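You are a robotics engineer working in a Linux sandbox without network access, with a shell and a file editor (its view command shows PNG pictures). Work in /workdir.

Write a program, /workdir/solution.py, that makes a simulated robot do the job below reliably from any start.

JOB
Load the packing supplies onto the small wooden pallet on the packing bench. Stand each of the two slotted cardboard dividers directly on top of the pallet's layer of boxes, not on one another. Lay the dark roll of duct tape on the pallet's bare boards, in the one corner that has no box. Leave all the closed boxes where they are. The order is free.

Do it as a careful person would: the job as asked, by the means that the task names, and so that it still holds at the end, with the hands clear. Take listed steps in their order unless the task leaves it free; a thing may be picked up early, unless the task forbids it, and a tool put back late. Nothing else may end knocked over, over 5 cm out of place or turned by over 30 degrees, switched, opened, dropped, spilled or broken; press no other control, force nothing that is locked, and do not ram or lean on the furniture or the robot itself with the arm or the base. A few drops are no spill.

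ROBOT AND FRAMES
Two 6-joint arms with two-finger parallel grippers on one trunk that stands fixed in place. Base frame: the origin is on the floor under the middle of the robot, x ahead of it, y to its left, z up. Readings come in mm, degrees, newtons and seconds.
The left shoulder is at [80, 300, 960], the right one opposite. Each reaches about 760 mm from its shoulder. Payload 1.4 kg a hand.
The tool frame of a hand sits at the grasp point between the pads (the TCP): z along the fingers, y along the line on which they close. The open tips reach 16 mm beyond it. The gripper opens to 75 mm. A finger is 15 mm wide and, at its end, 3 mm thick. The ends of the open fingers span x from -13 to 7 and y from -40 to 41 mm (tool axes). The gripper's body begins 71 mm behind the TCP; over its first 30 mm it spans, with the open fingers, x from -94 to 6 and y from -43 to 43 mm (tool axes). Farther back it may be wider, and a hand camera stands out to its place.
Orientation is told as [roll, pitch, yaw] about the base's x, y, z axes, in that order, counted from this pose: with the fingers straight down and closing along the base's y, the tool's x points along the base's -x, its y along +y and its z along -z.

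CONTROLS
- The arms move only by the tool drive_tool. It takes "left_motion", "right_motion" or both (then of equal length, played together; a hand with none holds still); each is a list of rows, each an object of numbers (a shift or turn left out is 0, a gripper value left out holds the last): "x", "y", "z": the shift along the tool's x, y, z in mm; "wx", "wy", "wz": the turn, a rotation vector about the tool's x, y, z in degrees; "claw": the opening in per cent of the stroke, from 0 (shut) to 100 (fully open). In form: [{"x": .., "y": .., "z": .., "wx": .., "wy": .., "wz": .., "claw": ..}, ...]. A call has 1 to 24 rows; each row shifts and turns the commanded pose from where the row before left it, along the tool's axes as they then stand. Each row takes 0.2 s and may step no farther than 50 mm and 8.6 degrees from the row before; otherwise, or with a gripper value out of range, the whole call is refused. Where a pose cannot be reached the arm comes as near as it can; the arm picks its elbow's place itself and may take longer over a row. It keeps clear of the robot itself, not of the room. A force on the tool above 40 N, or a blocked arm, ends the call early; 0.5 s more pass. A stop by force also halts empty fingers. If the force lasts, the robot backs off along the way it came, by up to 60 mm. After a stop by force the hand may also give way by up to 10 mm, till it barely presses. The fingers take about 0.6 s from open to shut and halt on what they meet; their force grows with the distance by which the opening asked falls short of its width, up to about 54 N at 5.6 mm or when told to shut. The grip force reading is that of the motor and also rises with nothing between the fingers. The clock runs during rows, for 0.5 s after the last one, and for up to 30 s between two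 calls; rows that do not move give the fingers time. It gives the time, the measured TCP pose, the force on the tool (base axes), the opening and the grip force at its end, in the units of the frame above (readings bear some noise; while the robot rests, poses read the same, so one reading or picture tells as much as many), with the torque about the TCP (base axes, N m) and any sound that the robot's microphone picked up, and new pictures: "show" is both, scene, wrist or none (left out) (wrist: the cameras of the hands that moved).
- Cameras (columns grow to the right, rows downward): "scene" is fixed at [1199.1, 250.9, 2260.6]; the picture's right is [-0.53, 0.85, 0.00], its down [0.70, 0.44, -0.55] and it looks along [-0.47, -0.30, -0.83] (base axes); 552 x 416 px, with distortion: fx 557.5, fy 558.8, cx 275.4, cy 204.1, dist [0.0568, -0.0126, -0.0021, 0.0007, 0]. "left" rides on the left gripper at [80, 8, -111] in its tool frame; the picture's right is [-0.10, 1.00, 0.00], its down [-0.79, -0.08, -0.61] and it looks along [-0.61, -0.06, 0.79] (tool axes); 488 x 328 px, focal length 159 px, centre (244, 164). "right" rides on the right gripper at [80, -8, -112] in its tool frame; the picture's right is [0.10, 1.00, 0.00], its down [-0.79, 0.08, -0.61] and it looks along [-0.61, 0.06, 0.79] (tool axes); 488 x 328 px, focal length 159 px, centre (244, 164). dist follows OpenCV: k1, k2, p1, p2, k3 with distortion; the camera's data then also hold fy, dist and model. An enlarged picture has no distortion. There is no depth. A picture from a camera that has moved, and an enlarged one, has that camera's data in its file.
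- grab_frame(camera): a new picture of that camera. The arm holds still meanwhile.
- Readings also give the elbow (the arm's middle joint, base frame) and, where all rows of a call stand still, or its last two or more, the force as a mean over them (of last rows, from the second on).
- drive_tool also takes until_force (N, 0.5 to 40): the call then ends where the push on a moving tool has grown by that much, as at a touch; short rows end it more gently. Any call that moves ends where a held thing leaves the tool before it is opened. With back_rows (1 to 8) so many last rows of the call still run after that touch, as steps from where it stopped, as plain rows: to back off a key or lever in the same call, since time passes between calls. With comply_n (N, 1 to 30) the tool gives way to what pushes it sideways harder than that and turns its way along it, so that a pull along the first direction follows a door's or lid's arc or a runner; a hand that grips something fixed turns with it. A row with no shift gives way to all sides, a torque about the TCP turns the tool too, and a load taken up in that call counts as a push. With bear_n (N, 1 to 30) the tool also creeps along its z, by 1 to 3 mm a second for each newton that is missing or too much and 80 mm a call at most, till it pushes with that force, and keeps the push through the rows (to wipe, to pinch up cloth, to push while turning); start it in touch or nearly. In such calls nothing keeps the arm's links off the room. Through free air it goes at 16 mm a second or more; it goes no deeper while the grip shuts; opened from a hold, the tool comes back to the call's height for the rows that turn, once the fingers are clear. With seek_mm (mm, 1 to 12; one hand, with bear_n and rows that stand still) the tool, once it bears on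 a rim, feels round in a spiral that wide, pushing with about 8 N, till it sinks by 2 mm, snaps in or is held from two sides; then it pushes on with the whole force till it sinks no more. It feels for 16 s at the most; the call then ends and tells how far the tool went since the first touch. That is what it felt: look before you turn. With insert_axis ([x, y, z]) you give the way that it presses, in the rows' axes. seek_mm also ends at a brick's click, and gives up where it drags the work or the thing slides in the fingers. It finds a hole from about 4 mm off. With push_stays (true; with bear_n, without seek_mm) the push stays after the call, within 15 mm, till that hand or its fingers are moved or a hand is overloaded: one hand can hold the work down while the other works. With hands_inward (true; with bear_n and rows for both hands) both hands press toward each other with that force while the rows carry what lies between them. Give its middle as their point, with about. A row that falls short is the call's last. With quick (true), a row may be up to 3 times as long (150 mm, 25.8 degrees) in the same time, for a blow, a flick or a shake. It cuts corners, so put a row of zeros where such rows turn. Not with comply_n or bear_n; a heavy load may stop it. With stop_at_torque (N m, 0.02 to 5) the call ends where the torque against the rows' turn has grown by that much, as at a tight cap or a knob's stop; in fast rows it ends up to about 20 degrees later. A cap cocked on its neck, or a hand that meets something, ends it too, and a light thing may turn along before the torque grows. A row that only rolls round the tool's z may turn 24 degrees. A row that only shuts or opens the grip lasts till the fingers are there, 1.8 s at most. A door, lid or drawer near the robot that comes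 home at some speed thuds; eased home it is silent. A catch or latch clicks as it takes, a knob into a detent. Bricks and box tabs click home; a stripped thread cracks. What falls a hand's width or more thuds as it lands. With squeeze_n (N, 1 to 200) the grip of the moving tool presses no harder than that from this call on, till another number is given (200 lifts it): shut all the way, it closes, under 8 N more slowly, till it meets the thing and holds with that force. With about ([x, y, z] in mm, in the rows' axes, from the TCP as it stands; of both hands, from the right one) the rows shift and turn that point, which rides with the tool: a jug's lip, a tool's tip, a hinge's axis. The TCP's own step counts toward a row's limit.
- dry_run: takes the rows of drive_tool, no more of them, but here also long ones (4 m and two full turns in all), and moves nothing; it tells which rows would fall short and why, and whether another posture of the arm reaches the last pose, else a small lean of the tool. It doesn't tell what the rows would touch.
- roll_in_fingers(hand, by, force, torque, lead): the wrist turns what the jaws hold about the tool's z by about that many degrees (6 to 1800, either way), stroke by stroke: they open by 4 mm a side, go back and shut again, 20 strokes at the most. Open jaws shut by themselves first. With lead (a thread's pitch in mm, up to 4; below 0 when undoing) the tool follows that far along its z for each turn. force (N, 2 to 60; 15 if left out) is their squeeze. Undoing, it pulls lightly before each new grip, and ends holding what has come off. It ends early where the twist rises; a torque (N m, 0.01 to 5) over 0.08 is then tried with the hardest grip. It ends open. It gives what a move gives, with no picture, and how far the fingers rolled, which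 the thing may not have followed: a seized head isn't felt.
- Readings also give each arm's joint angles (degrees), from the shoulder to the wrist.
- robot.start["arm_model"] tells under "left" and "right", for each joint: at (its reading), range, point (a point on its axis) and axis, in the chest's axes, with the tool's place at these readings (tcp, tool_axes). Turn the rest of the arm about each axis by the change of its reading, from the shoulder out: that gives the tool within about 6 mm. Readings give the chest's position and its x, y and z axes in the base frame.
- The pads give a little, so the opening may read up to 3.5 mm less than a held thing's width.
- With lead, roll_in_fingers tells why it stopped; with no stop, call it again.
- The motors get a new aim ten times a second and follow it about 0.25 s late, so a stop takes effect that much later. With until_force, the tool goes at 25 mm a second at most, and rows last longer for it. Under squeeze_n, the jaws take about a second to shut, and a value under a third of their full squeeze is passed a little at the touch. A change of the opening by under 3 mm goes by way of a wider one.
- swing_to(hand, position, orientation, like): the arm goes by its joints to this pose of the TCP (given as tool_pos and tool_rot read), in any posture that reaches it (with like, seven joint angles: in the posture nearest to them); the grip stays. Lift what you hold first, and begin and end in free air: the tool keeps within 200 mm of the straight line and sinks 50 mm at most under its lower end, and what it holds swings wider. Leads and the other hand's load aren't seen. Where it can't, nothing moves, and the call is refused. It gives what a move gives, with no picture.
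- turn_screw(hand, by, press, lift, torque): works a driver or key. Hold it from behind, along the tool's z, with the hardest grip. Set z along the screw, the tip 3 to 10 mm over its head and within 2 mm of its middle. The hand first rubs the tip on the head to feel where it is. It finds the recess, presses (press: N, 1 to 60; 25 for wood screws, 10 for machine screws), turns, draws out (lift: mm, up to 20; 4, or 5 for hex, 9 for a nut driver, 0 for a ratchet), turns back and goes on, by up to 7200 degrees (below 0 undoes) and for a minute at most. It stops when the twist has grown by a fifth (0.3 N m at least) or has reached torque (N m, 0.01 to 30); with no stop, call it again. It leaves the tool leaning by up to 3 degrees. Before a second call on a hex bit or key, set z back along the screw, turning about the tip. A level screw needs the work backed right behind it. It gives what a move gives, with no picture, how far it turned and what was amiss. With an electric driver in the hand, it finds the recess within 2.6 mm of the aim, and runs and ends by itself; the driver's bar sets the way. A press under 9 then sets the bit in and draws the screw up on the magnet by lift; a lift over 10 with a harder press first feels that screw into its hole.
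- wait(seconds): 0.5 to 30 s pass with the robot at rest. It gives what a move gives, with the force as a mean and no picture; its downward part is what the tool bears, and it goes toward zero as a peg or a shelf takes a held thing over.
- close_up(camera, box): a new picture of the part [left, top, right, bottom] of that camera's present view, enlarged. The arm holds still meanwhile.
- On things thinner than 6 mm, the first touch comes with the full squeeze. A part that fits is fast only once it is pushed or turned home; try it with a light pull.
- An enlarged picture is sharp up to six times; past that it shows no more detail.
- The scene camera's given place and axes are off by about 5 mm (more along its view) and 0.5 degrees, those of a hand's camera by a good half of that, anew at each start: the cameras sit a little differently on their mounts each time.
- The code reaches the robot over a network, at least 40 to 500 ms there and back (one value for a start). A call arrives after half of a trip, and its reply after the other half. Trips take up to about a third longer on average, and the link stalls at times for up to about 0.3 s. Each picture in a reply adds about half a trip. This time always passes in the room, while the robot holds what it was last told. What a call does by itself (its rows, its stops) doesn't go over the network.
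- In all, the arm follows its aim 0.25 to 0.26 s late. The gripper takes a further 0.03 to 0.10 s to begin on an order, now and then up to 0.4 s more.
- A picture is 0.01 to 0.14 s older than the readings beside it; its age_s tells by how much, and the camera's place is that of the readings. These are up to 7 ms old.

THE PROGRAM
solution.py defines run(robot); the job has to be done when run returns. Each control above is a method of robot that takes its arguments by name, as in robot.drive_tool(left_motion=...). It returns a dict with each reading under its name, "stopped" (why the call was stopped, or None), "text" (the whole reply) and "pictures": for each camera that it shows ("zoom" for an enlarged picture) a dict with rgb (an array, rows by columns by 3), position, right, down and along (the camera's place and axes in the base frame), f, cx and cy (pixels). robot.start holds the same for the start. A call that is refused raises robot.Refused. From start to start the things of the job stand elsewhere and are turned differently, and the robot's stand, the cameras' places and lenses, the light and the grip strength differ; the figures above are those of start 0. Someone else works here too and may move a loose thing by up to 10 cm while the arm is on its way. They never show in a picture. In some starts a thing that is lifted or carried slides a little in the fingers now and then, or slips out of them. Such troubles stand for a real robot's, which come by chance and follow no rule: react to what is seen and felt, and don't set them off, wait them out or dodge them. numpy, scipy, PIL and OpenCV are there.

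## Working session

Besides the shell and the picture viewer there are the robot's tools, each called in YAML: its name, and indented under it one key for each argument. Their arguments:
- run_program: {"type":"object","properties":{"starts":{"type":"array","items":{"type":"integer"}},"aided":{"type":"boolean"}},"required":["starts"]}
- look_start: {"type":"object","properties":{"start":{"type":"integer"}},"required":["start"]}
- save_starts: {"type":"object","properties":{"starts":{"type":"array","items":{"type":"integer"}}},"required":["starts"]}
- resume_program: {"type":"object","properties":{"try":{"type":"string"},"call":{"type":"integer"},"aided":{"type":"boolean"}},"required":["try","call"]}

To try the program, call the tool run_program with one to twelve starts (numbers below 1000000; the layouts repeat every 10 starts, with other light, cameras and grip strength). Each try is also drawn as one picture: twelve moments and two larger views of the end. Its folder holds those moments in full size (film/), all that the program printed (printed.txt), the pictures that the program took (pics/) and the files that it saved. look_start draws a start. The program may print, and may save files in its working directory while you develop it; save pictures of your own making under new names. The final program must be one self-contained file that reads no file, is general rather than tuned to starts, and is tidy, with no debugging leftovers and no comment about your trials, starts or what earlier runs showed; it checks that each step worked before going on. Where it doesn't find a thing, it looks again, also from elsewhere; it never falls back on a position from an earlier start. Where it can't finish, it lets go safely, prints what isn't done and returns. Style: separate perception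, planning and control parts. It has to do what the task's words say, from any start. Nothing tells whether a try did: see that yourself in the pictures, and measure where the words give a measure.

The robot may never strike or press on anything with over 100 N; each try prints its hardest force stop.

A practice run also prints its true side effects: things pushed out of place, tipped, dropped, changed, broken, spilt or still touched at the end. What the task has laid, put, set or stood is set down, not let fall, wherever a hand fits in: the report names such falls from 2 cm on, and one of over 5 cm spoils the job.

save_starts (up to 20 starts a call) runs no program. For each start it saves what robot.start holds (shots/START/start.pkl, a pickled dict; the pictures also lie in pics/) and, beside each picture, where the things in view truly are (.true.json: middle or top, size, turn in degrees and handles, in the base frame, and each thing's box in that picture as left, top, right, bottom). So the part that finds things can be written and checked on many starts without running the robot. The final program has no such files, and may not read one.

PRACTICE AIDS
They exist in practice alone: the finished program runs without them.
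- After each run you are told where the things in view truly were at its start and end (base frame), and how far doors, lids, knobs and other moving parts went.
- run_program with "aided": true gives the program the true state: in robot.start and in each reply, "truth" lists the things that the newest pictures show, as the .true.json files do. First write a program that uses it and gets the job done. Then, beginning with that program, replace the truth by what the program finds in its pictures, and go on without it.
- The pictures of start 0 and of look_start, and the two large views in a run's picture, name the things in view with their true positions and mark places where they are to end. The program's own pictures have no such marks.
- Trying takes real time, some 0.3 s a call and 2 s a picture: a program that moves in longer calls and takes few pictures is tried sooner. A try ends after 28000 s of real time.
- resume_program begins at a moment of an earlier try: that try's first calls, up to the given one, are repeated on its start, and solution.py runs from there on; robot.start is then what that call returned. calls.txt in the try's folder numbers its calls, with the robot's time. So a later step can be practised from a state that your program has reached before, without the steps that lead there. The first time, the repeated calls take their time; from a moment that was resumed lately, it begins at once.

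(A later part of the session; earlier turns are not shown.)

```bash
cd /workdir && cp solution.py old/solution_011.py && awk '/plan tape/{f=1} f' runs/011_start1/debug.txt | grep -v "^[0-9]* learn" | cut -c1-200; grep -n "left" runs/011_start1/moves.txt | awk '{t=$1; sub(/.*:/,"",t); if (t+0>195 && t+0<290) print}' | cut -c1-130,200-400 | sed -E 's/ +/ /g' | tail -60
```

```text
185 plan tape [720.1 265.8 969.1] left [ -6.6 -44.5  44.3] pitch 62.00 slack 24.00 [468.3 -49.6 960.2] -35.06
189 route left [ 640.  236. 1109.]
193 sight 34 tape <[720.2 264.2 976.4] yaw -0.6 tilt 0.5 s 0.95 n 71> moved [ 0.1 -1.6  7.3] tcp in thing [-75.2 -27.8 131.8]
199 sight 35 tape <[719.9 265.2 972.9] yaw -0.3 tilt 0.7 s 0.96 n 24> moved [-1.  -0.2  1.7] tcp in thing [-10.4 -45.8  83.4]
203 sight 36 tape <[722.4 265.1 973.1] yaw -0.1 tilt 0.1 s 0.99 n 22> moved [ 0.1 -0.3  0.4] tcp in thing [ 10.3 -48.7  69.5]
209 sight 37 tape <[722.7 265.7 972.6] yaw -0.2 tilt 0.2 s 0.98 n 32> moved [0.9 0.4 0.1] tcp in thing [ -9.2 -45.2  43.3]
209 grip miss [-2.6 -0.7 -1. ] [0.3 0.5 0.4] thing [722.6 265.3 972.8]
209 TRUE ([729.0, 265.0, 994.0], -75.0, 0)
212 grip 21.10 51.00
215 PRINT the tape slipped out
215 TRUE ([739.0, 260.0, 994.0], -81.0, 0)
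219 route left [ 259.  538. 1240.]
224 measure 38 divider <[ 597.6 -386.4 1068.6] yaw 1.4 tilt 0.2 s 0.87 n 48> moved [0.4 0.8 0.4]
224 measure 39 divider <[ 658.  -123.9 1068.7] yaw 1.9 tilt 0.4 s 0.89 n 56> moved [0. 0. 0.]
224 measure 40 tape <[730.6 261.4 969.8] yaw -0.9 tilt 0.0 s 0.87 n 79> moved [-19.2   0.9 -34.8]
224 survey divider True [ 597.6 -386.4 1068.6] 1; divider True [ 658.  -123.9 1068.7] 2; tape True [730.6 261.4 969.8] -1;
224 plan tape [730.6 261.4 969.8] left [ -5.8 -44.5  44.8] pitch 64.00 slack 21.23 [468.3 -49.6 960.2] -35.06
228 route left [ 651.  232. 1110.]
233 sight 41 tape <[733.6 260.5 970.8] yaw -1.1 tilt 0.1 s 0.94 n 67> moved [ 3.  -0.8  1. ] tcp in thing [-78.6 -29.7 143.7]
238 sight 42 tape <[730.8 260.4 972.5] yaw -1.0 tilt 0.1 s 0.98 n 23> moved [-1.5 -0.7  2. ] tcp in thing [-11.2 -42.8  82.1]
242 sight 43 tape <[731.4 261.4 971.2] yaw -1.0 tilt 0.3 s 0.96 n 23> moved [-0.1  0.3  0.3] tcp in thing [  9.8 -47.9  68.9]
250 sight 44 tape <[733.4 262.  971.9] yaw -1.1 tilt 0.1 s 0.96 n 32> moved [1.1 0.9 0.5] tcp in thing [ -7.3 -45.   45.6]
250 grip miss [-1.6 -0.4  0.8] [-0.1 -0.   0.1] thing [733.2 261.1 971.8]
250 TRUE ([739.0, 260.0, 994.0], -81.0, 0)
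253 grip 17.20 51.60
260 sight 45 tape <[768.  254.6 995. ] yaw -4.5 tilt 7.1 s 0.92 n 31> moved [ 9.4 -0.6 -3. ] tcp in thing [-13.8 -45.9  49.1]
260 held 17.10 7.13 [-13.8 -45.9  49.1]
260 route left [ 382.   58. 1131.] [ 428.  -76. 1074.]
268 PRINT the left hand was stopped: stopped in row 23 (left hand): the held thing left the tool; the commanded pose is now the measured one
268 TRUE ([439.0, 178.0, 886.0], -79.0, 1)
272 route left [ 259.  538. 1240.]
276 measure 46 divider <[ 597.3 -387.2 1068.2] yaw 1.5 tilt 0.3 s 0.88 n 47> moved [-0.3 -0.7 -0.4]
276 measure 47 divider <[ 657.8 -124.2 1068.4] yaw 1.8 tilt 0.4 s 0.90 n 55> moved [-0.2 -0.3 -0.4]
276 measure 48 tape <[ 452.   101.7 1100.2] yaw -27.1 tilt 0.6 s 0.03 n 79> moved [4.5 1.4 2.7]
276 rough tape <[428.  179.  858.7] yaw 0.0 tilt 0.0 s 0.90 n 80> <[512.1 225.  971.4] yaw 0.0 tilt 0.0 s 0.19 n 79> <[ 611.4  254.3 1068.4] yaw 0.0 tilt 0.0 s 0.12 n 79> <[431.7 180.6 863.3] yaw 0.0 
276 measure 49 tape <[429.2 179.4 859.8] yaw 0.0 tilt 0.2 s 0.90 n 80> moved [-2.6 -1.2 -3.5]
276 measure 50 tape <[428.8 179.2 859.4] yaw 0.0 tilt 0.3 s 0.91 n 80> moved [0.8 0.2 0.7]
276 survey divider True [ 597.3 -387.2 1068.2] 1; divider True [ 657.8 -124.2 1068.4] 2; tape True [428.8 179.2 859.4] 0;
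276 plan tape [428.8 179.2 859.4] right [-42.1  20.2  46.9] pitch 38.00 slack 24.18 [468.3 -49.6 960.2] -25.06
285 route right [ 350.  134. 1002.]
292 sight 51 tape <[417.7 187.6 857.4] yaw 0.6 tilt 1.9 s 0.92 n 78> moved [-11.    8.4  -2. ] tcp in thing [-73.4 -45.2 141.9]
298 sight 52 tape <[428.1 177.5 860.2] yaw -0.1 tilt 0.1 s 0.94 n 62> moved [ 0.1 -2.2  1.1] tcp in thing [-29.8  44.3  94.4]
303 sight 53 tape <[427.4 176.9 858.7] yaw -0.3 tilt 0.2 s 0.90 n 55> moved [ 0.2 -1.7 -0.3] tcp in thing [-20.5  61.1  77.7]
314 sight 54 tape <[427.9 177.4 859.5] yaw -0.3 tilt 0.6 s 0.91 n 69> moved [ 1.3 -0.4  0.8] tcp in thing [-42.5  22.7  43.5]
314 grip miss [-0.4  2.5 -3.4] [ 0.4 -0.1  0.3] thing [427.1 178.  859. ]
314 TRUE ([439.0, 178.0, 884.0], -80.0, 0)
317 grip 19.60 51.20
324 sight 55 tape <[453.6 231.9 893.1] yaw -1.8 tilt 17.6 s 0.91 n 66> moved [-3.6  3.9  0.2] tcp in thing [-37.2  20.8  44.4]
324 held 18.80 17.58 [-37.2  20.8  44.4]
324 route right [ 392.  119. 1067.] [ 443.  -15. 1070.]
331 sight 56 tape <[ 469.8  -48.  1025.5] yaw -24.0 tilt 3.0 s 0.91 n 66> moved [3.3 0.9 0.4] tcp in thing [-37.9  20.4  44.9]
331 held 18.10 3.02 [-37.9  20.4  44.9]
331 measure 57 tape <[ 472.1  -43.7 1024.4] yaw -23.6 tilt 3.3 s 0.84 n 61> moved [ 2.3  4.2 -1.1]
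331 hover [ 3.8  5.8 64.2] 3.34
341 sight 58 tape <[468.9 -48.6 992.5] yaw -25.0 tilt 0.8 s 0.85 n 66> moved [-0.1  0.2  0.1] tcp in thing [-37.9  20.   45. ]
341 held 18.10 0.82 [-37.9  20.   45. ]
341 measure 59 tape <[470.  -48.8 992.9] yaw -24.9 tilt 0.6 s 0.90 n 46> moved [ 1.1 -0.3  0.5]
341 hover [ 1.7  0.8 32.7] 0.61
346 sight 60 tape <[468.6 -49.3 972.4] yaw -25.2 tilt 0.6 s 0.81 n 66> moved [-0.6 -0.1 -0.4] tcp in thing [-37.7  20.   44.8]
346 held 18.10 0.57 [-37.7  20.   44.8]
346 measure 61 tape <[469.1 -49.4 971.9] yaw -25.3 tilt 0.8 s 0.81 n 35> moved [ 0.4 -0.2 -0.6]
346 hover [ 0.8  0.1 11.7] 0.84
354 down True [ 2.5  0.3 -0.6]
354 TRUE ([480.0, -52.0, 985.0], -102.0, 1)
360 route right [ 428. -103. 1114.] [ 259. -537. 1240.]
366 measure 62 divider <[ 597.2 -387.2 1068.2] yaw 1.5 tilt 0.3 s 0.88 n 46> moved [-0.1 -0.   0. ]
366 measure 63 divider <[ 657.8 -124.  1068.5] yaw 1.8 tilt 0.3 s 0.90 n 56> moved [0.  0.1 0.2]
366 measure 64 tape <[473.2 -46.1 956.5] yaw -25.0 tilt 0.3 s 0.91 n 41> moved [ 2.4  3.2 -3.1]
366 survey divider True [ 597.2 -387.2 1068.2] 2; divider True [ 657.8 -124.  1068.5] 2; tape True [473.2 -46.1 956.5] -25;
67:196.2 left n3 true [ 667. 233.5 1083.7] aim [ 668.7 229.7 1075. ] op 58.0 F [5.6, -0.1, 3.9] q [5.33, 34.32, 57.51, 21.22, 8
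68:197.6 left n3 true [ 690. 228.6 1070.5] aim [ 692. 223.4 1068.3] op 58.0 F [-13.0, 1.0, -5.3] q [5.58, 38.09, 56.72, 15.39,
69:198.9 left n3 true [ 710.3 219.6 1056.3] aim [ 712.9 216.3 1055.5] op 58.0 F [-6.7, 2.2, -1.3] q [6.26, 41.97, 55.58, 10.08, 
70:201.7 left n3 true [ 723.6 218.6 1052.1] aim [ 723.2 215.3 1045. ] op 58.0 F [-10.2, 0.6, -3.2] q [6.1, 45.67, 50.19, 11.64, 
71:202.9 left n3 true [ 732.6 216.6 1042.6] aim [ 733. 212.8 1036.7] op 58.0 F [-8.6, 2.2, -2.2] q [6.26, 49.22, 45.56, 13.32, 
72:205.6 left n2 true [ 727.9 217.5 1036. ] aim [ 727.2 216. 1034.5] op 58.0 F [2.1, -1.3, -0.3] q [6.18, 49.19, 45.46, 15.28, 
73:206.8 left n3 true [ 723.9 217.5 1029.7] aim [ 722.6 215.4 1028.6] op 58.0 F [-4.6, 0.6, -0.9] q [6.28, 49.2, 45.49, 16.95, 8
74:208.0 left n3 true [ 718.7 220.8 1023.4] aim [ 718.3 219.9 1021.7] op 58.0 F [2.5, -1.2, 1.3] q [6.08, 49.13, 45.41, 19.21, 8
75:209.2 left n3 true [ 713.5 220.6 1015.9] aim [ 713.2 217.3 1016.8] op 58.0 F [-2.7, 0.8, -2.0] q [6.36, 49.17, 45.46, 21.18, 
76:212.1 left n1 true [ 711.6 220.4 1015.5] aim [ 713.1 216.9 1016.9] op 21.1 F [-7.8, 1.6, 0.6] q [6.45, 49.16, 45.16, 22.07, 8
77:213.3 left n3 true [ 714.5 221.2 1016.8] aim [ 721.7 218.3 1029. ] op 21.0 F [-6.0, 0.0, 0.3] q [6.28, 49.22, 45.41, 20.89, 8
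78:214.8 left n4 true [ 733.8 216.8 1047.6] aim [ 733.9 215.9 1046.1] op 0.0 F [2.9, -1.4, 0.7] q [6.09, 49.69, 43.86, 14.04, 84
79:216.0 left n1 true [ 734.7 216. 1047.7] aim [ 733.9 215.9 1046.1] op 50.2 F [-2.2, 0.4, 0.2] q [6.16, 49.72, 44.05, 13.51, 8
80:217.0 left n2 true [ 742.6 213.9 1060. ] aim [ 744. 214.2 1060.3] op 50.2 F [-5.0, -0.2, -1.5] q [6.03, 49.62, 44.86, 8.79, 
81:218.1 left n2 true [ 749.9 213.7 1074.4] aim [ 750.6 214.2 1074.9] op 50.2 F [-5.1, -0.3, -1.4] q [5.72, 49.71, 45.0, 4.52, 8
82:219.3 left n3 true [ 724.4 216.1 1082.4] aim [ 723.2 216.3 1092.3] op 50.2 F [0.8, 0.9, -0.2] q [6.04, 42.02, 55.25, 3.52, 83
83:224.4 left n22 true [ 256.9 536.7 1238.7] aim [ 255.7 534.9 1240.2] op 50.2 F [1.6, -0.7, 0.5] q [-49.98, -27.57, 91.26, 41.0
84:228.2 left n1 true [ 257.1 536.5 1238.9] aim [ 255.7 534.9 1240.2] op 58.2 F [0.8, 0.3, -2.4] q [-49.88, -27.55, 91.19, 41.12
85:232.7 left n19 true [ 654.2 232.7 1114. ] aim [ 654.2 227.1 1107.5] op 58.2 F [-11.4, 2.2, -7.0] q [5.49, 31.39, 55.57, 25.23
86:235.7 left n3 true [ 673.9 228.7 1093.8] aim [ 675.9 222.7 1084.1] op 58.2 F [1.1, 0.1, 2.5] q [5.63, 34.59, 56.61, 19.3, 84.
87:237.0 left n3 true [ 698.9 221. 1076.4] aim [ 700.3 216.7 1070.5] op 58.2 F [6.3, 0.0, 2.1] q [6.11, 39.23, 55.21, 13.44, 84
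88:238.3 left n3 true [ 719. 217.9 1054.6] aim [ 721.5 211.9 1050.3] op 58.2 F [-9.0, 1.4, -2.1] q [6.18, 43.67, 53.91, 8.79, 8
89:241.1 left n3 true [ 729.6 213.9 1046. ] aim [ 730.6 210.1 1038.7] op 58.2 F [-7.7, 0.6, -2.8] q [6.48, 47.07, 49.47, 9.95, 8
90:242.4 left n3 true [ 740.7 213.5 1039.9] aim [ 741.5 210.2 1032.4] op 58.2 F [-13.1, 1.5, -2.8] q [6.5, 50.91, 44.07, 11.38, 
91:245.0 left n2 true [ 738.2 213.6 1031.4] aim [ 737. 212.1 1031.4] op 58.2 F [9.9, -0.9, 2.9] q [6.41, 50.97, 44.59, 12.44, 8
92:246.2 left n3 true [ 733.8 214.4 1024. ] aim [ 733.4 212.9 1023.6] op 58.2 F [1.4, -1.3, 0.4] q [6.22, 50.89, 44.87, 14.14, 8
93:247.3 left n2 true [ 730.9 214.3 1022.5] aim [ 730.1 214.4 1018.3] op 58.2 F [-8.6, 0.5, -2.2] q [6.03, 50.97, 44.26, 15.75, 
94:248.5 left n3 true [ 725.9 213.5 1010.4] aim [ 725.3 212.6 1012.6] op 58.2 F [-9.0, 0.7, -3.2] q [6.22, 51.2, 44.67, 17.51, 8
95:249.7 left n3 true [ 725.9 218.3 1017.2] aim [ 724.8 215. 1019.6] op 58.2 F [-5.6, -0.2, -2.5] q [6.29, 51.15, 43.19, 19.0, 
96:252.8 left n1 true [ 723.6 217.4 1020.9] aim [ 724.6 214.2 1019.5] op 17.2 F [-6.5, 1.3, -2.6] q [6.43, 50.82, 42.72, 20.05, 
97:254.1 left n3 true [ 726.3 217.6 1020.9] aim [ 731.7 214. 1029.6] op 17.1 F [-10.6, 0.9, -3.6] q [6.37, 50.93, 43.15, 18.72,
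98:255.3 left n3 true [ 733.7 216. 1023.7] aim [ 741.7 212.6 1042.6] op 17.1 F [-3.7, 0.5, -3.3] q [6.36, 51.31, 43.74, 15.35, 
99:256.6 left n3 true [ 744.8 212.6 1036.1] aim [ 752.6 211.9 1057.1] op 17.1 F [-8.1, 0.6, -1.7] q [6.06, 51.69, 44.09, 10.0, 8
100:257.4 left n1 true [ 748.6 212.6 1034.3] aim [ 755.7 211.9 1057.6] op 17.1 F [-7.8, -0.3, -3.1] q [5.5, 52.22, 44.61, 7.75, 
101:258.7 left n3 true [ 745.6 213.2 1034. ] aim [ 750. 209.1 1068.2] op 17.1 F [-4.9, 1.0, -4.5] q [6.15, 52.05, 43.74, 10.17,
102:259.9 left n3 true [ 744.7 211.3 1043. ] aim [ 748.7 209. 1080.2] op 17.1 F [5.4, -0.2, -1.7] q [6.66, 51.93, 42.07, 11.71,
103:267.9 left n23 true [ 410.7 67.4 1145.2] aim [ 410.7 67.4 1145.2] op 0.0 F [-0.6, -0.2, -0.4] q [34.09, -11.82, 102.25, 17 23 (left hand): the held thing left the tool; the commanded pose is now the measured one ['heard: thud']
104:269.4 left n1 true [ 410.6 67.1 1144.9] aim [ 410.7 67.4 1145.2] op 49.7 F [-1.2, 0.9, -0.9] q [34.15, -11.76, 102.18, 17.
105:270.9 left n4 true [ 422.8 58.6 1174.1] aim [ 420.6 59.2 1183.1] op 49.7 F [3.9, -2.3, 2.9] q [34.21, -11.78, 102.12, 10.1
106:272.1 left n3 true [ 400.7 73.2 1191.5] aim [ 397.2 75.6 1198.3] op 49.7 F [-0.5, -1.5, -1.5] q [34.03, -16.62, 101.98, 14
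107:276.4 left n18 true [ 257.3 530.6 1244.1] aim [ 253.8 532.4 1248.5] op 49.7 F [0.6, -2.0, -3.8] q [-48.89, -27.56, 89.29, 43
```

```bash
cd /workdir && for d in runs/011_*; do echo "== $d"; awk '/plan tape/{f=1} f' $d/debug.txt | grep -E "plan|grip|held|PRINT|down" | sed -E 's/ +/ /g; s/thing.*//; s/left \[(.*)\] pitch ([0-9]+).00 slack ([0-9]+).*/L [\1] p\2 s\3/' | cut -d' ' -f2- | tr '\n' ';' | cut -c1-700; echo; done; grep -l thud runs/011_*/moves.txt
```

```text
== runs/011_start1
plan tape [720.1 265.8 969.1] L [ -6.6 -44.5 44.3] p62 s24;grip miss [-2.6 -0.7 -1. ] [0.3 0.5 0.4] ;grip 21.10 51.00;PRINT the tape slipped out;plan tape [730.6 261.4 969.8] L [ -5.8 -44.5 44.8] p64 s21;grip miss [-1.6 -0.4 0.8] [-0.1 -0. 0.1] ;grip 17.20 51.60;held 17.10 7.13 [-13.8 -45.9 49.1];PRINT the left hand was stopped: stopped in row 23 (left hand): the held ;plan tape [428.8 179.2 859.4] right [-42.1 20.2 46.9] pitch 38.00 slack 24.18 [468.3 -49.6 960.2] -25.06;grip miss [-0.4 2.5 -3.4] [ 0.4 -0.1 0.3] ;grip 19.60 51.20;held 18.80 17.58 [-37.2 20.8 44.4];held 18.10 3.02 [-37.9 20.4 44.9];held 18.10 0.82 [-37.9 20. 45. ];held 18.10 0.57 [-37.7 20. 44.8];down True [ 2.5 0.3 -0.6];

== runs/011_start13
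plan tape [732.6 254.4 960.8] L [ -6.9 -44.4 44.8] p64 s22;grip miss [ 1.8 -1.4 -1.9] [-0.5 -0.4 -1. ] ;grip 22.60 50.00;held 22.60 7.15 [ -8.9 -43.9 45. ];held 22.60 0.21 [ -8.8 -44. 45.4];held 22.60 0.24 [ -8.4 -43.9 45.1];held 22.60 0.73 [ -8. -44.2 45.6];down True [ 5.4 -3.8 13.9];

== runs/011_start20
plan tape [722.7 157.1 966.1] L [-12.9 -42.9 45.3] p66 s23;PRINT the left hand doesn't get to the tape;plan tape [723.1 157. 966.3] L [-12.3 -43.1 45.3] p66 s23;grip miss [-0.1 0.3 -1.5] [-0.7 -0.3 -0.2] ;grip 23.00 53.60;held 22.90 8.21 [-17.3 -41.2 44.5];held 22.80 0.54 [-17. -41. 44.1];held 22.80 0.87 [-16.3 -41.5 44.4];held 22.80 0.30 [-16.2 -41.4 44. ];down True [ 2.9 -2.1 -0.6];

== runs/011_start21
plan tape [722. 269.1 964.1] L [ -6.4 -44.5 44.3] p62 s23;grip miss [ 1.1 -1.5 -2.5] [ 0.4 -0.3 0.3] ;grip 22.90 51.20;held 21.80 10.60 [ -3. -47.2 43.8];held 21.80 1.01 [ -3.5 -47.1 43.9];held 21.80 0.52 [ -3.4 -46.8 43.9];held 21.80 0.35 [ -3.3 -47.2 43.7];down True [ 2.5 -2.6 0.7];

== runs/011_start22
plan tape [736.7 237.5 967.6] L [ -7.6 -44.2 45.3] p66 s21;grip miss [-1. -0.1 1. ] [0.4 0.6 0.4] ;grip 22.60 54.00;held 21.80 12.44 [ -9.4 -46.5 47.2];held 21.60 0.43 [ -9.5 -46.1 47.1];held 21.40 0.66 [ -9.3 -45.8 47.3];held 21.40 1.11 [ -9.2 -46.2 47.6];down True [-1.2 1.7 0.7];

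== runs/011_start23
plan tape [731.6 255.1 962.5] L [ -6.9 -44.4 44.8] p64 s23;grip miss [-0. 2.9 0.1] [0.4 0.9 0.4] ;grip 22.00 50.30;held 21.30 14.13 [ -7.3 -43.3 46. ];held 20.50 2.19 [ -9.4 -43.8 48. ];held 20.50 1.39 [ -7. -42.4 46. ];held 20.50 0.90 [ -8.6 -43.8 47.9];down True [ 5.6 -4. 1.5];

== runs/011_start24
plan tape [678.2 214.4 964.4] L [-13.9 -43.8 45.4] p52 s23;grip miss [-0.3 1.1 -1.3] [-0.2 0.3 0.1] ;grip 21.10 56.00;held 21.00 11.22 [-10.7 -43. 45.6];held 21.00 1.80 [-10. -43. 43.8];held 21.00 1.04 [-11.5 -42.4 45.2];held 21.00 1.17 [-10.6 -42.6 43.8];down False [-0.4 -1.5 -1.6];

== runs/011_start25
plan tape [779.3 207.2 966.7] L [ -7. -44.3 49.6] p78 s14;grip miss [-0.8 -0.1 -1.3] [0.4 1.1 0. ] ;grip 20.20 53.90;held 20.20 11.17 [-15.6 -43.5 49.7];held 20.20 0.85 [-15.8 -43.2 50.1];held 20.20 0.62 [-16.2 -43.9 50.5];held 20.00 1.08 [-16.4 -43. 49.9];down True [ 2.8 -3.9 4.7];

== runs/011_start26
plan tape [718.2 280.2 966.4] L [ -6.2 -44.7 44.1] p60 s20;PRINT the left hand was stopped: stopped in row 7 (left hand): the arm was blocked (hand on some;plan tape [729.7 278.2 966.2] L [ -4.5 -44.7 44.8] p64 s23;grip miss [ 0.4 -2.7 -0.1] [-0.7 -1. -0.6] ;grip 23.40 56.80;held 22.10 13.54 [-11.8 -49.2 46. ];held 21.10 3.68 [-13.8 -49. 50.6];held 20.80 0.80 [-13.4 -49.3 50.6];held 20.80 1.23 [-13.1 -49.1 50.5];down True [ 1.3 -3.3 2.5];

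== runs/011_start27
plan tape [714.7 188.7 965.4] L [-11.7 -43.4 44.3] p62 s22;grip miss [-0.7 0.8 0.6] [-0.5 0.1 -0. ] ;grip 21.40 57.80;held 21.10 8.58 [-13.1 -45.5 45.2];held 21.10 1.06 [-12.7 -45.5 44.7];held 21.10 0.54 [-12.7 -45.5 44.5];held 21.10 1.25 [-12. -45.4 44.7];down True [ 3.2 -5.3 1.4];

== runs/011_start28
plan tape [682.9 203.4 963.5] L [-14.1 -43.6 45.1] p54 s26;grip miss [-0.4 -1.3 -0.9] [-1.2 -0.2 -0.6] ;grip 21.90 53.00;held 21.90 9.36 [-14.6 -45.6 44.2];held 21.60 0.83 [-14.8 -45.3 43.9];held 21.60 0.70 [-14.4 -45.6 44.1];held 21.60 0.22 [-13.8 -46. 44. ];down True [ 2.6 -2.6 2.8];

== runs/011_start29
plan tape [715.8 206.3 966.9] L [-10.6 -43.7 44.3] p62 s23;grip miss [ 0.2 -2.6 -1.5] [-0.4 -0.1 -0.6] ;grip 22.10 59.60;held 21.80 10.35 [ -9.3 -44.9 44.2];held 21.70 0.51 [ -9.4 -44.4 43.9];held 21.70 2.96 [ -9.5 -44.2 44.2];held 21.70 0.12 [ -9.5 -44.1 43.9];down True [ 3.4 -2.3 0.6];

runs/011_start1/moves.txt
```

```bash
cd /workdir && for d in runs/011_*; do echo "== $d"; awk '/plan tape/{exit} 1' $d/debug.txt | grep -E "^[0-9]+ (grip [0-9]|held|PRINT|down)" | sed -E 's/ +/ /g; s/thing.*//' | cut -d' ' -f2- | sed -E 's/held [0-9.]+ /h/' | tr '\n' ';' | cut -c1-600; echo; done
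```

```text
== runs/011_start1
grip 0.70 50.30;h0.34 [-39.8 -44.3 124.7];h11.15 [-41.7 -44.6 127.2];h1.29 [-41.2 -44.7 127.2];h1.06 [-41.6 -45. 127.4];down True [-5.7 0.4 -0.3];grip 0.70 51.20;h5.40 [-37.2 -44.7 126.1];h8.18 [-39.3 -44.8 132.6];h1.04 [-39.4 -44.5 132.2];h0.41 [-39.1 -44.6 132.3];down True [-5.4 3.3 -0.2];

== runs/011_start13
grip 0.70 50.40;h0.90 [-42.5 -41.8 119. ];h1.47 [-42.3 -41.6 119. ];h0.46 [-42.3 -41.7 119.1];h1.56 [-42.3 -41.9 119.1];down True [-4.6 -2.5 -1. ];grip 0.70 49.50;h1.32 [-41.3 -41.4 120.6];h0.23 [-40.2 -41.9 120.7];h0.51 [-41.1 -41.8 120.6];h1.12 [-41.4 -41.5 120.5];down True [-1.8 2.8 -2.3];

== runs/011_start20
grip 0.70 54.00;h1.66 [-42.1 -42.2 118.7];h2.22 [-42.8 -41.6 113.9];h0.45 [-41.4 -41.9 118.1];h0.72 [-41.6 -42.1 117.8];down True [-2.6 -1.9 -0.1];grip 0.70 53.90;h0.84 [-53.4 -42. 119.3];h0.89 [-53.9 -41.9 119.8];h0.71 [-54.2 -41.6 119. ];h3.06 [-50.8 -44.3 119.6];down True [0.1 0.1 0.6];

== runs/011_start21
grip 0.70 51.20;h0.62 [-40.7 -41.5 118.4];h1.57 [-40.5 -41.1 118.8];h0.60 [-40.1 -41.1 118.8];h0.86 [-40.3 -41.2 119. ];down True [-4.2 -4.2 -2.4];grip 0.70 51.00;h0.70 [-41.3 -41. 119.2];h0.29 [-41.7 -40.9 118.5];h1.35 [-41.3 -40.7 119.6];h2.59 [-42.4 -41.2 118.6];down True [ 0.2 3.5 -0.5];

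== runs/011_start22
grip 0.70 54.00;h0.79 [-52.1 -42.1 122.1];h1.73 [-52. -42.8 121.5];h0.70 [-52. -42.9 120.8];h1.45 [-52.1 -42.9 120.9];down True [-4.9 -0.6 -0.1];grip 0.70 54.10;h2.05 [-39.1 -42.1 118.9];h0.55 [-40.3 -42.8 116.3];h1.43 [-38.8 -42.1 118.4];h1.17 [-39.4 -38.8 115.9];down True [ 1. 1. -0.8];

== runs/011_start23
grip 0.80 49.70;h0.96 [-40.8 -39.2 119. ];h4.11 [-40.7 -40.1 120.3];h1.33 [-40.5 -39.8 120. ];h2.21 [-40.6 -39.9 120.2];down True [-6.1 -0.9 0.6];grip 0.80 50.00;h0.29 [-41.1 -39.8 117.9];h3.84 [-42. -39.6 119.2];h0.56 [-41.7 -39.6 118.9];h1.87 [-41.7 -39.6 119.2];down True [ 2.4 -0.5 3. ];

== runs/011_start24
grip 0.60 55.50;h0.91 [-39.8 -42.6 115.4];h1.33 [-39.9 -42.4 114.9];h1.03 [-38.6 -41.7 115.6];h2.75 [-39.1 -42.1 115.4];down True [ 1.5 -2. -0.8];grip 0.60 55.80;h0.91 [-40.3 -42.5 118. ];h1.45 [-40.6 -42.6 117.7];h2.53 [-40.6 -42.6 117.8];h2.02 [-40.1 -42.5 117.7];down True [ 0.7 1.1 -0.2];

== runs/011_start25
grip 0.70 53.50;h0.83 [-40.3 -43. 115.8];h0.39 [-39.7 -42.5 116.8];h0.60 [-39.5 -42.6 116.7];h1.73 [-39.6 -42.6 116.7];down True [-3. -1.7 0.3];grip 0.70 53.50;h1.09 [-52. -42.6 118.7];h1.63 [-50.6 -40.9 118.1];h1.32 [-53.7 -43.5 117.6];h1.17 [-53.4 -43.7 117.8];down True [10. -2.5 -0.3];

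== runs/011_start26
grip 0.60 57.00;h0.69 [-39.9 -42. 117.1];h1.84 [-39.4 -41.6 118.4];h2.26 [-39.5 -41.6 118.2];h0.41 [-39. -41.5 117.2];down True [-1.6 -1. -1.3];grip 0.60 56.70;h0.85 [-40.5 -41.7 118.8];h16.04 [-42.5 -42. 123.7];h0.92 [-42.1 -41.4 123.9];h1.63 [-42.9 -41.9 122.1];down True [-6.1 3.1 0.1];

== runs/011_start27
grip 0.60 57.70;h5.38 [-52.4 -40.8 120.4];h4.13 [-52. -39.9 121.8];h0.50 [-52. -40.8 121.6];h1.46 [-52.1 -41. 121.4];down True [-5.8 -0.1 0.9];grip 0.60 56.00;h1.58 [-39. -40.5 119.5];h1.56 [-38.9 -40.8 120.3];h1.26 [-38.8 -40.2 120.6];h1.34 [-39.7 -40.3 118.1];down True [0.2 1.5 0.9];

== runs/011_start28
grip 0.60 53.10;h2.08 [-40.1 -39.4 119. ];h4.82 [-39.7 -39. 120.2];h1.76 [-40.1 -39.6 119.8];h2.79 [-41. -39.6 119.3];down False [ 1.9 -0.7 -2.3];grip 0.60 52.40;h0.41 [-38.8 -39.9 118.8];h0.95 [-39.9 -39.7 119. ];h0.61 [-40.5 -39.8 118.9];h1.00 [-38.5 -39.4 119.3];down False [ 1.4 1. -2. ];

== runs/011_start29
grip 0.70 56.60;h0.35 [-40.4 -43.7 120.6];h2.17 [-40. -43.3 120.8];h3.50 [-40.1 -43.2 121.1];h0.26 [-40. -43.3 120.7];down True [-2.5 -1.3 -0.8];grip 0.70 59.10;h0.35 [-41.4 -43.3 118.6];h0.42 [-42. -43.7 118.1];h1.91 [-41.2 -43.3 118.8];h0.46 [-41.6 -43.4 118.8];down True [1.4 0.6 3.2];
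```

```bash
cd /workdir && for s in 20 26; do awk '/plan tape/{f++} f==1' runs/011_start$s/debug.txt | grep -E "sight|PRINT" | cut -c1-150; t0=$(awk '/plan tape/{print $1; exit}' runs/011_start$s/debug.txt); t1=$(awk '/PRINT/{print $1; exit}' runs/011_start$s/debug.txt); awk -v a=$t0 -v b=$t1 '$1>a+15 && $1<b+1' runs/011_start$s/moves.txt | sed -E 's/ +/ /g; s/op [0-9.]+ //' | cut -c1-200; done
```

```text
212 sight 33 tape <[734.9 147.6 973.2] yaw -1.6 tilt 0.2 s 0.89 n 73> moved [12.2 -9.5  7.2] tcp in thing [-91.5  -8.1 128.6]
220 sight 34 tape <[731.5 152.5 975.1] yaw -1.0 tilt 0.7 s 0.98 n 25> moved [-0.7 -1.3  4. ] tcp in thing [-21.8 -40.4  81.5]
225 sight 35 tape <[733.7 154.1 973.5] yaw -0.7 tilt 0.7 s 0.92 n 27> moved [-0.1  0.8  0.5] tcp in thing [  0.4 -48.8  67. ]
232 sight 36 tape <[735.9 155.6 973.3] yaw -0.7 tilt 0.6 s 0.91 n 30> moved [ 1.4  2.4 -0.3] tcp in thing [-13.5 -45.7  44.4]
242 sight 37 tape <[734.5 150.  974.2] yaw -1.1 tilt 0.5 s 0.91 n 30> moved [-1.1 -3.3  0.2] tcp in thing [-10.5 -41.2  40.8]
253 sight 38 tape <[735.6 155.5 973.7] yaw -0.5 tilt 0.6 s 0.88 n 30> moved [ 0.3  2.5 -0.2] tcp in thing [-10.  -46.4  50.3]
266 PRINT the left hand doesn't get to the tape
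217.3 left n3 true [ 688.7 123.2 1071.2] aim [ 692.4 118.9 1071.2] F [-9.4, 2.8, -3.4] q [14.08, 41.75, 54.78, 12.73, 82.63, 0.36] lead [0.14, 1.05, -1.24, -0.44, -0.45, 0.42] []
218.7 left n3 true [ 713.1 111.5 1062.9] aim [ 714.9 107.3 1055.9] F [-0.5, -0.5, 3.4] q [14.32, 48.11, 48.16, 10.06, 81.85, 0.52] lead [0.21, 1.01, -0.42, -0.3, -0.28, 0.4] []
219.8 left n1 true [ 710. 112.5 1057.2] aim [ 709.8 110.3 1054.5] F [4.0, -0.8, 1.7] q [14.56, 48.0, 48.31, 11.59, 82.75, 0.08] lead [0.24, 0.47, -0.65, 0.65, 0.26, 0.14] []
223.2 left n3 true [ 722.3 108.9 1046.8] aim [ 723.8 107.7 1040.2] F [-1.5, 1.3, -0.8] q [14.61, 52.24, 42.33, 13.59, 82.46, 0.32] lead [-0.05, 1.06, -0.92, 0.42, -0.34, 0.38] []
224.7 left n3 true [ 734.3 105.3 1040.3] aim [ 735.2 104.8 1034.3] F [-13.1, 3.3, -3.1] q [14.58, 57.59, 34.12, 16.15, 82.23, 0.34] lead [-0.16, 0.92, -0.84, 0.52, -0.64, 0.49] []
228.0 left n2 true [ 730.9 106.1 1031.8] aim [ 730.4 106.4 1031.5] F [11.1, -2.6, 4.0] q [14.36, 57.53, 34.51, 17.83, 81.52, 0.26] lead [-0.13, 0.38, -0.97, 0.98, -0.46, 0.12] []
229.4 left n3 true [ 726.8 105.9 1029.8] aim [ 725.9 108.3 1022.9] F [9.4, -3.9, 2.5] q [14.27, 57.5, 33.88, 19.88, 80.71, 0.32] lead [-0.3, 0.33, 0.06, 0.75, -0.5, 0.13] []
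230.8 left n3 true [ 720. 108.1 1015.4] aim [ 719.5 109.8 1015.3] F [5.2, -1.5, 1.2] q [14.39, 57.7, 34.01, 23.0, 81.29, 0.04] lead [-0.01, 0.09, -0.47, 0.75, 0.44, -0.17] []
232.2 left n2 true [ 722.2 109.8 1017.8] aim [ 724.5 113.5 1017.6] F [2.6, -1.6, 0.8] q [14.15, 57.88, 33.6, 22.62, 81.04, 0.06] lead [-0.36, 0.11, 0.08, -0.49, -0.02, 0.12] []
235.6 left n2 true [ 725.1 110.8 1021. ] aim [ 725.9 115.2 1018.6] F [12.6, -2.9, 2.2] q [13.94, 57.92, 33.65, 21.67, 81.49, -0.18] lead [-0.28, 0.29, -0.38, 0.54, 0.33, -0.19] []
236.8 left n2 true [ 722.7 110.6 1014.7] aim [ 723. 111.4 1015.6] F [6.7, -2.3, 2.1] q [14.0, 58.03, 33.92, 22.48, 81.45, -0.21] lead [-0.12, 0.18, -0.56, 0.38, -0.2, 0.1] []
238.0 left n2 true [ 725.2 111. 1015.5] aim [ 726.7 112.9 1017.9] F [8.0, -2.3, 1.1] q [13.66, 58.11, 34.27, 21.24, 80.37, -0.06] lead [-0.29, 0.21, -0.63, 0.04, -0.35, 0.35] []
239.4 left n3 true [ 721.1 112.4 1014.4] aim [ 722.5 110. 1010.4] F [-9.2, 2.4, -3.2] q [14.04, 58.34, 32.73, 24.18, 82.01, -0.33] lead [0.17, 1.45, -2.14, 1.04, 0.02, -0.14] []
241.0 left n4 true [ 725. 111.2 1020.3] aim [ 726.3 110.5 1022.9] F [-7.3, 1.5, -1.7] q [13.84, 58.76, 31.8, 23.17, 81.19, -0.18] lead [-0.07, 0.32, -0.81, -0.02, -0.34, 0.35] []
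242.5 left n3 true [ 723.6 108.9 1015.2] aim [ 723. 107.8 1016.1] F [4.1, -1.1, 1.0] q [13.97, 59.24, 31.41, 23.88, 80.81, -0.18] lead [0.06, 0.27, -0.82, 0.67, -0.15, 0.1] []
246.0 left n3 true [ 722.6 111. 1013.4] aim [ 721.1 108.6 1024.2] F [0.6, 0.4, -2.1] q [14.25, 59.2, 31.33, 24.65, 81.45, -0.45] lead [0.35, -0.55, -0.84, 0.61, 0.51, -0.01] []
247.2 left n2 true [ 726.5 109.3 1025.5] aim [ 726.5 109.8 1025.2] F [8.0, -2.2, 2.0] q [14.02, 58.96, 30.95, 22.9, 80.42, 0.05] lead [-0.2, 0.39, -0.83, 0.65, -0.58, 0.28] []
248.4 left n2 true [ 722. 108.9 1016.3] aim [ 720.6 107.7 1022.5] F [9.4, -1.4, 1.6] q [14.33, 59.01, 31.28, 24.58, 81.02, -0.41] lead [0.18, 0.1, -1.54, 1.33, 0.23, -0.03] []
249.6 left n2 true [ 723.4 110.4 1023.5] aim [ 724.6 111.2 1024.4] F [-10.7, 2.9, -2.5] q [14.11, 59.26, 29.72, 25.16, 80.85, -0.16] lead [-0.21, -0.1, 0.35, -0.68, -0.41, 0.37] []
251.1 left n3 true [ 719.7 109.7 1011.9] aim [ 720.4 108.4 1017.9] F [-8.5, 2.4, -4.1] q [14.67, 58.77, 31.92, 25.18, 82.49, -0.54] lead [0.14, 0.64, -2.26, 1.15, 0.22, -0.06] []
252.8 left n4 true [ 725.8 109.1 1024.1] aim [ 726.1 111. 1029.9] F [-0.1, 0.1, 0.4] q [14.17, 58.81, 31.31, 22.96, 80.76, -0.45] lead [-0.26, 0.11, -1.25, 0.77, -0.26, 0.66] []
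256.0 left n1 true [ 725.4 107. 1024.5] aim [ 725.7 108.7 1030.1] F [4.4, -1.8, 1.0] q [14.15, 58.79, 31.32, 22.96, 80.74, -0.45] lead [-0.24, 0.12, -1.25, 0.76, -0.24, 0.67] []
257.8 left n3 true [ 734.8 101.1 1046.3] aim [ 735. 102.3 1050.1] F [-6.1, 2.0, -1.6] q [14.44, 58.95, 30.31, 18.63, 81.14, 0.67] lead [-0.0, -0.01, -0.65, 0.39, 0.53, 0.49] []
259.0 left n2 true [ 723.8 107.7 1048.4] aim [ 723.2 109.7 1059.9] F [15.6, -3.6, 3.8] q [14.43, 52.96, 40.62, 14.84, 82.34, 0.62] lead [-0.09, -0.83, -0.25, 0.06, 0.19, -0.05] []
260.5 left n3 true [ 705.1 115.9 1057.7] aim [ 705.9 119.8 1067.6] F [-3.3, 2.2, -2.7] q [14.26, 46.7, 48.66, 14.37, 82.67, 0.57] lead [-0.31, -0.06, -1.73, 1.27, 0.17, 0.1] []
261.9 left n3 true [ 692.2 122.2 1070.2] aim [ 689.6 127.1 1077.3] F [6.4, -1.6, 1.2] q [14.07, 43.31, 50.81, 16.62, 82.89, 0.49] lead [-0.44, -1.05, 0.31, 0.57, -0.28, 0.1] []
263.4 left n3 true [ 673.1 132.3 1078.3] aim [ 670.6 136. 1085. ] F [10.6, -2.8, 3.0] q [13.51, 38.31, 56.05, 17.98, 82.43, 0.47] lead [-0.28, -0.93, 0.22, 0.47, -0.01, 0.07] []
264.8 left n3 true [ 657.6 140. 1090. ] aim [ 654.9 144.6 1095.6] F [7.0, -2.3, 3.0] q [13.23, 34.37, 59.17, 19.53, 82.66, 0.37] lead [-0.29, -0.84, 0.06, 0.76, 0.25, -0.03] []
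266.2 left n3 true [ 641.5 148.7 1101.6] aim [ 638.4 152.6 1105.4] F [6.1, -2.3, 1.5] q [12.87, 30.65, 61.54, 21.79, 82.9, 0.32] lead [-0.23, -0.67, -0.09, 1.03, 0.21, -0.05] []
198 sight 34 tape <[734.8 264.2 971.9] yaw -2.8 tilt 0.5 s 0.93 n 78> moved [ 16.6 -16.    5.5] tcp in thing [-91.5 -20.6 130.3]
204 sight 35 tape <[729.4 272.7 976.7] yaw -1.6 tilt 1.0 s 0.96 n 23> moved [ 0.6 -4.9  5.3] tcp in thing [ -9.2 -40.4  81.7]
210 sight 36 tape <[733.6 278.8 976.6] yaw -1.0 tilt 0.8 s 0.91 n 21> moved [0.9 1.7 1.7] tcp in thing [ 14.7 -52.1  66.2]
213 sight 37 tape <[734.8 277.4 975.8] yaw -1.2 tilt 0.7 s 0.92 n 21> moved [-0.   0.  -0.4] tcp in thing [ 17.1 -47.9  68. ]
245 PRINT the left hand was stopped: stopped in row 7 (left hand): the arm was blocked (hand on something outside); the commanded pose is now the meas
204.3 left n3 true [ 720.3 232.9 1058.2] aim [ 723.1 229.3 1056.2] F [-12.4, 0.1, -4.0] q [3.66, 48.16, 45.7, 19.77, 81.62, -5.16] lead [0.25, 0.64, -0.34, -0.69, -0.23, -0.29] []
207.2 left n3 true [ 734.8 231.6 1051.2] aim [ 735.2 228.4 1045.5] F [-11.0, 1.3, -3.5] q [3.9, 53.43, 37.03, 23.41, 81.17, -5.11] lead [0.21, 0.54, -0.1, 0.08, -0.2, 0.1] []
208.5 left n3 true [ 744.3 227.4 1038.8] aim [ 745. 225.5 1031.4] F [0.4, 0.0, 1.0] q [4.23, 60.74, 24.97, 29.48, 81.41, -4.9] lead [0.09, 1.21, -1.22, 0.74, -0.22, 0.13] []
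209.8 left n3 true [ 748.4 226.6 1042.2] aim [ 749. 228.9 1044.7] F [-10.4, -0.2, -2.4] q [3.9, 61.06, 24.83, 27.8, 79.87, -4.75] lead [-0.31, 0.19, -0.67, 0.17, -0.43, 0.22] []
212.6 left n1 true [ 751.7 228.8 1044.4] aim [ 751.9 230.8 1044.7] F [5.7, -1.2, 1.5] q [3.1, 61.03, 25.13, 26.53, 78.18, -3.99] lead [-0.26, 0.34, -0.77, 0.47, -0.41, 0.01] []
215.8 left n4 true [ 746.4 229.7 1040. ] aim [ 746. 232.5 1033.5] F [2.7, 0.0, 1.3] q [2.79, 61.34, 24.0, 29.38, 77.0, -4.26] lead [-0.26, 0.15, 0.54, 0.14, -0.2, -0.23] []
217.2 left n4 true [ 743.5 229.6 1037.8] aim [ 739.8 230.2 1022.1] F [-6.4, 1.0, 0.3] q [3.02, 60.98, 24.36, 30.38, 77.71, -4.91] lead [0.06, 0.87, -0.22, 2.08, 0.33, -0.04] []
218.9 left n5 true [ 730.1 232.6 1012.5] aim [ 729.8 232.1 1011.6] F [-0.7, -0.6, -0.3] q [3.13, 60.58, 26.38, 34.68, 78.76, -5.16] lead [0.14, 0.91, -1.88, 1.36, 0.37, -0.09] []
224.4 left n24 true [726.5 235.4 999.2] aim [704.5 234.4 927.7] F [-5.4, 0.5, 7.3] q [3.81, 63.35, 21.8, 39.41, 82.01, -6.82] lead [0.09, 3.78, 1.96, 5.62, -0.38, 1.04] []
225.3 left n1 true [726.3 235.6 998.8] aim [704.5 234.4 927.7] F [-0.1, 0.6, 8.9] q [3.9, 64.45, 19.51, 40.87, 82.41, -6.82] lead [0.0, 2.68, 4.25, 4.16, -0.78, 1.04] []
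228.1 left n7 true [ 728.5 240.8 1011.5] aim [ 728.5 240.8 1011.5] F [-3.3, -0.1, 1.5] q [3.56, 66.33, 13.75, 43.23, 82.74, -7.35] lead [0.0, 0.0, 0.0, 0.0, 0.0, 0.0] stopped in row 7 (left hand): the
229.0 left n1 true [ 725.5 239.7 1002.3] aim [ 728.5 240.8 1011.5] F [-6.0, -0.5, 0.3] q [3.66, 65.28, 16.96, 42.62, 82.71, -7.25] lead [-0.1, 1.05, -3.2, 0.61, 0.02, -0.1] []
231.1 left n7 true [734.4 235.7 996.3] aim [723.6 238.6 943.9] F [0.1, -0.6, 9.4] q [3.42, 62.57, 25.56, 34.44, 80.76, -6.73] lead [-0.46, 4.46, -1.8, 4.96, -0.91, 0.85] []
233.1 left n6 true [ 736.4 233.9 1002. ] aim [735.6 235.3 997. ] F [-11.5, -0.2, -0.6] q [3.19, 62.54, 25.16, 33.73, 79.73, -4.84] lead [-0.4, 1.01, -1.41, 1.26, -1.04, 0.47] []
234.7 left n5 true [ 747.2 230.3 1011.8] aim [ 751.3 231.1 1038.8] F [3.0, -0.6, 1.3] q [2.81, 62.93, 25.28, 29.29, 77.64, -3.06] lead [-0.18, -0.94, -1.35, -1.57, -0.5, -0.3] []
236.2 left n4 true [ 753.5 227.7 1049.7] aim [ 754.2 228.7 1073.4] F [5.0, -0.2, 0.8] q [3.02, 61.23, 24.51, 25.93, 77.72, -3.2] lead [0.01, -1.18, -0.75, -1.05, 0.09, -1.14] []
237.5 left n2 true [ 740.2 231.8 1036.8] aim [ 740.1 233.1 1077.6] F [4.4, 0.1, -2.9] q [3.12, 54.42, 38.51, 21.03, 78.99, -4.19] lead [0.13, -2.21, -1.62, -0.65, 0.7, -1.03] []
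238.7 left n3 true [ 726.3 238. 1067.3] aim [ 722.9 238.1 1094.4] F [5.4, 0.8, 0.7] q [3.4, 48.54, 43.32, 20.64, 81.67, -4.98] lead [0.21, -2.67, 1.09, -1.53, 0.53, -1.09] []
239.8 left n2 true [ 719.3 236.2 1053.7] aim [ 717.8 237.4 1077.3] F [-3.7, 1.3, -1.5] q [4.02, 48.52, 43.82, 23.37, 83.23, -5.39] lead [0.1, -1.95, 0.19, -0.89, 0.5, -0.97] []
241.3 left n3 true [ 695.1 241.7 1064.2] aim [ 694.2 245.2 1089.7] F [-9.8, 0.0, -5.2] q [3.71, 43.3, 48.31, 26.88, 83.3, -5.13] lead [-0.25, -2.52, 1.28, -2.37, 0.12, -0.49] []
242.5 left n3 true [ 679.9 245.7 1078.6] aim [ 675.1 250.6 1100.6] F [6.7, -0.9, 2.4] q [3.43, 39.3, 51.54, 27.86, 83.32, -4.72] lead [-0.43, -2.88, 1.73, -1.5, -0.13, -0.34] []
243.8 left n3 true [ 656.5 253.9 1088.4] aim [ 652.9 257. 1111.1] F [-6.6, -1.8, -4.2] q [2.71, 34.83, 54.77, 31.35, 83.12, -4.05] lead [-0.33, -2.65, 1.29, -1.7, -0.3, -0.51] []
245.1 left n3 true [ 638.3 258. 1100.5] aim [ 632.9 261.7 1123.1] F [3.7, -0.5, 0.3] q [2.27, 31.91, 55.37, 35.21, 82.67, -3.82] lead [-0.37, -3.14, 1.94, -1.98, -0.2, -0.41] []
```

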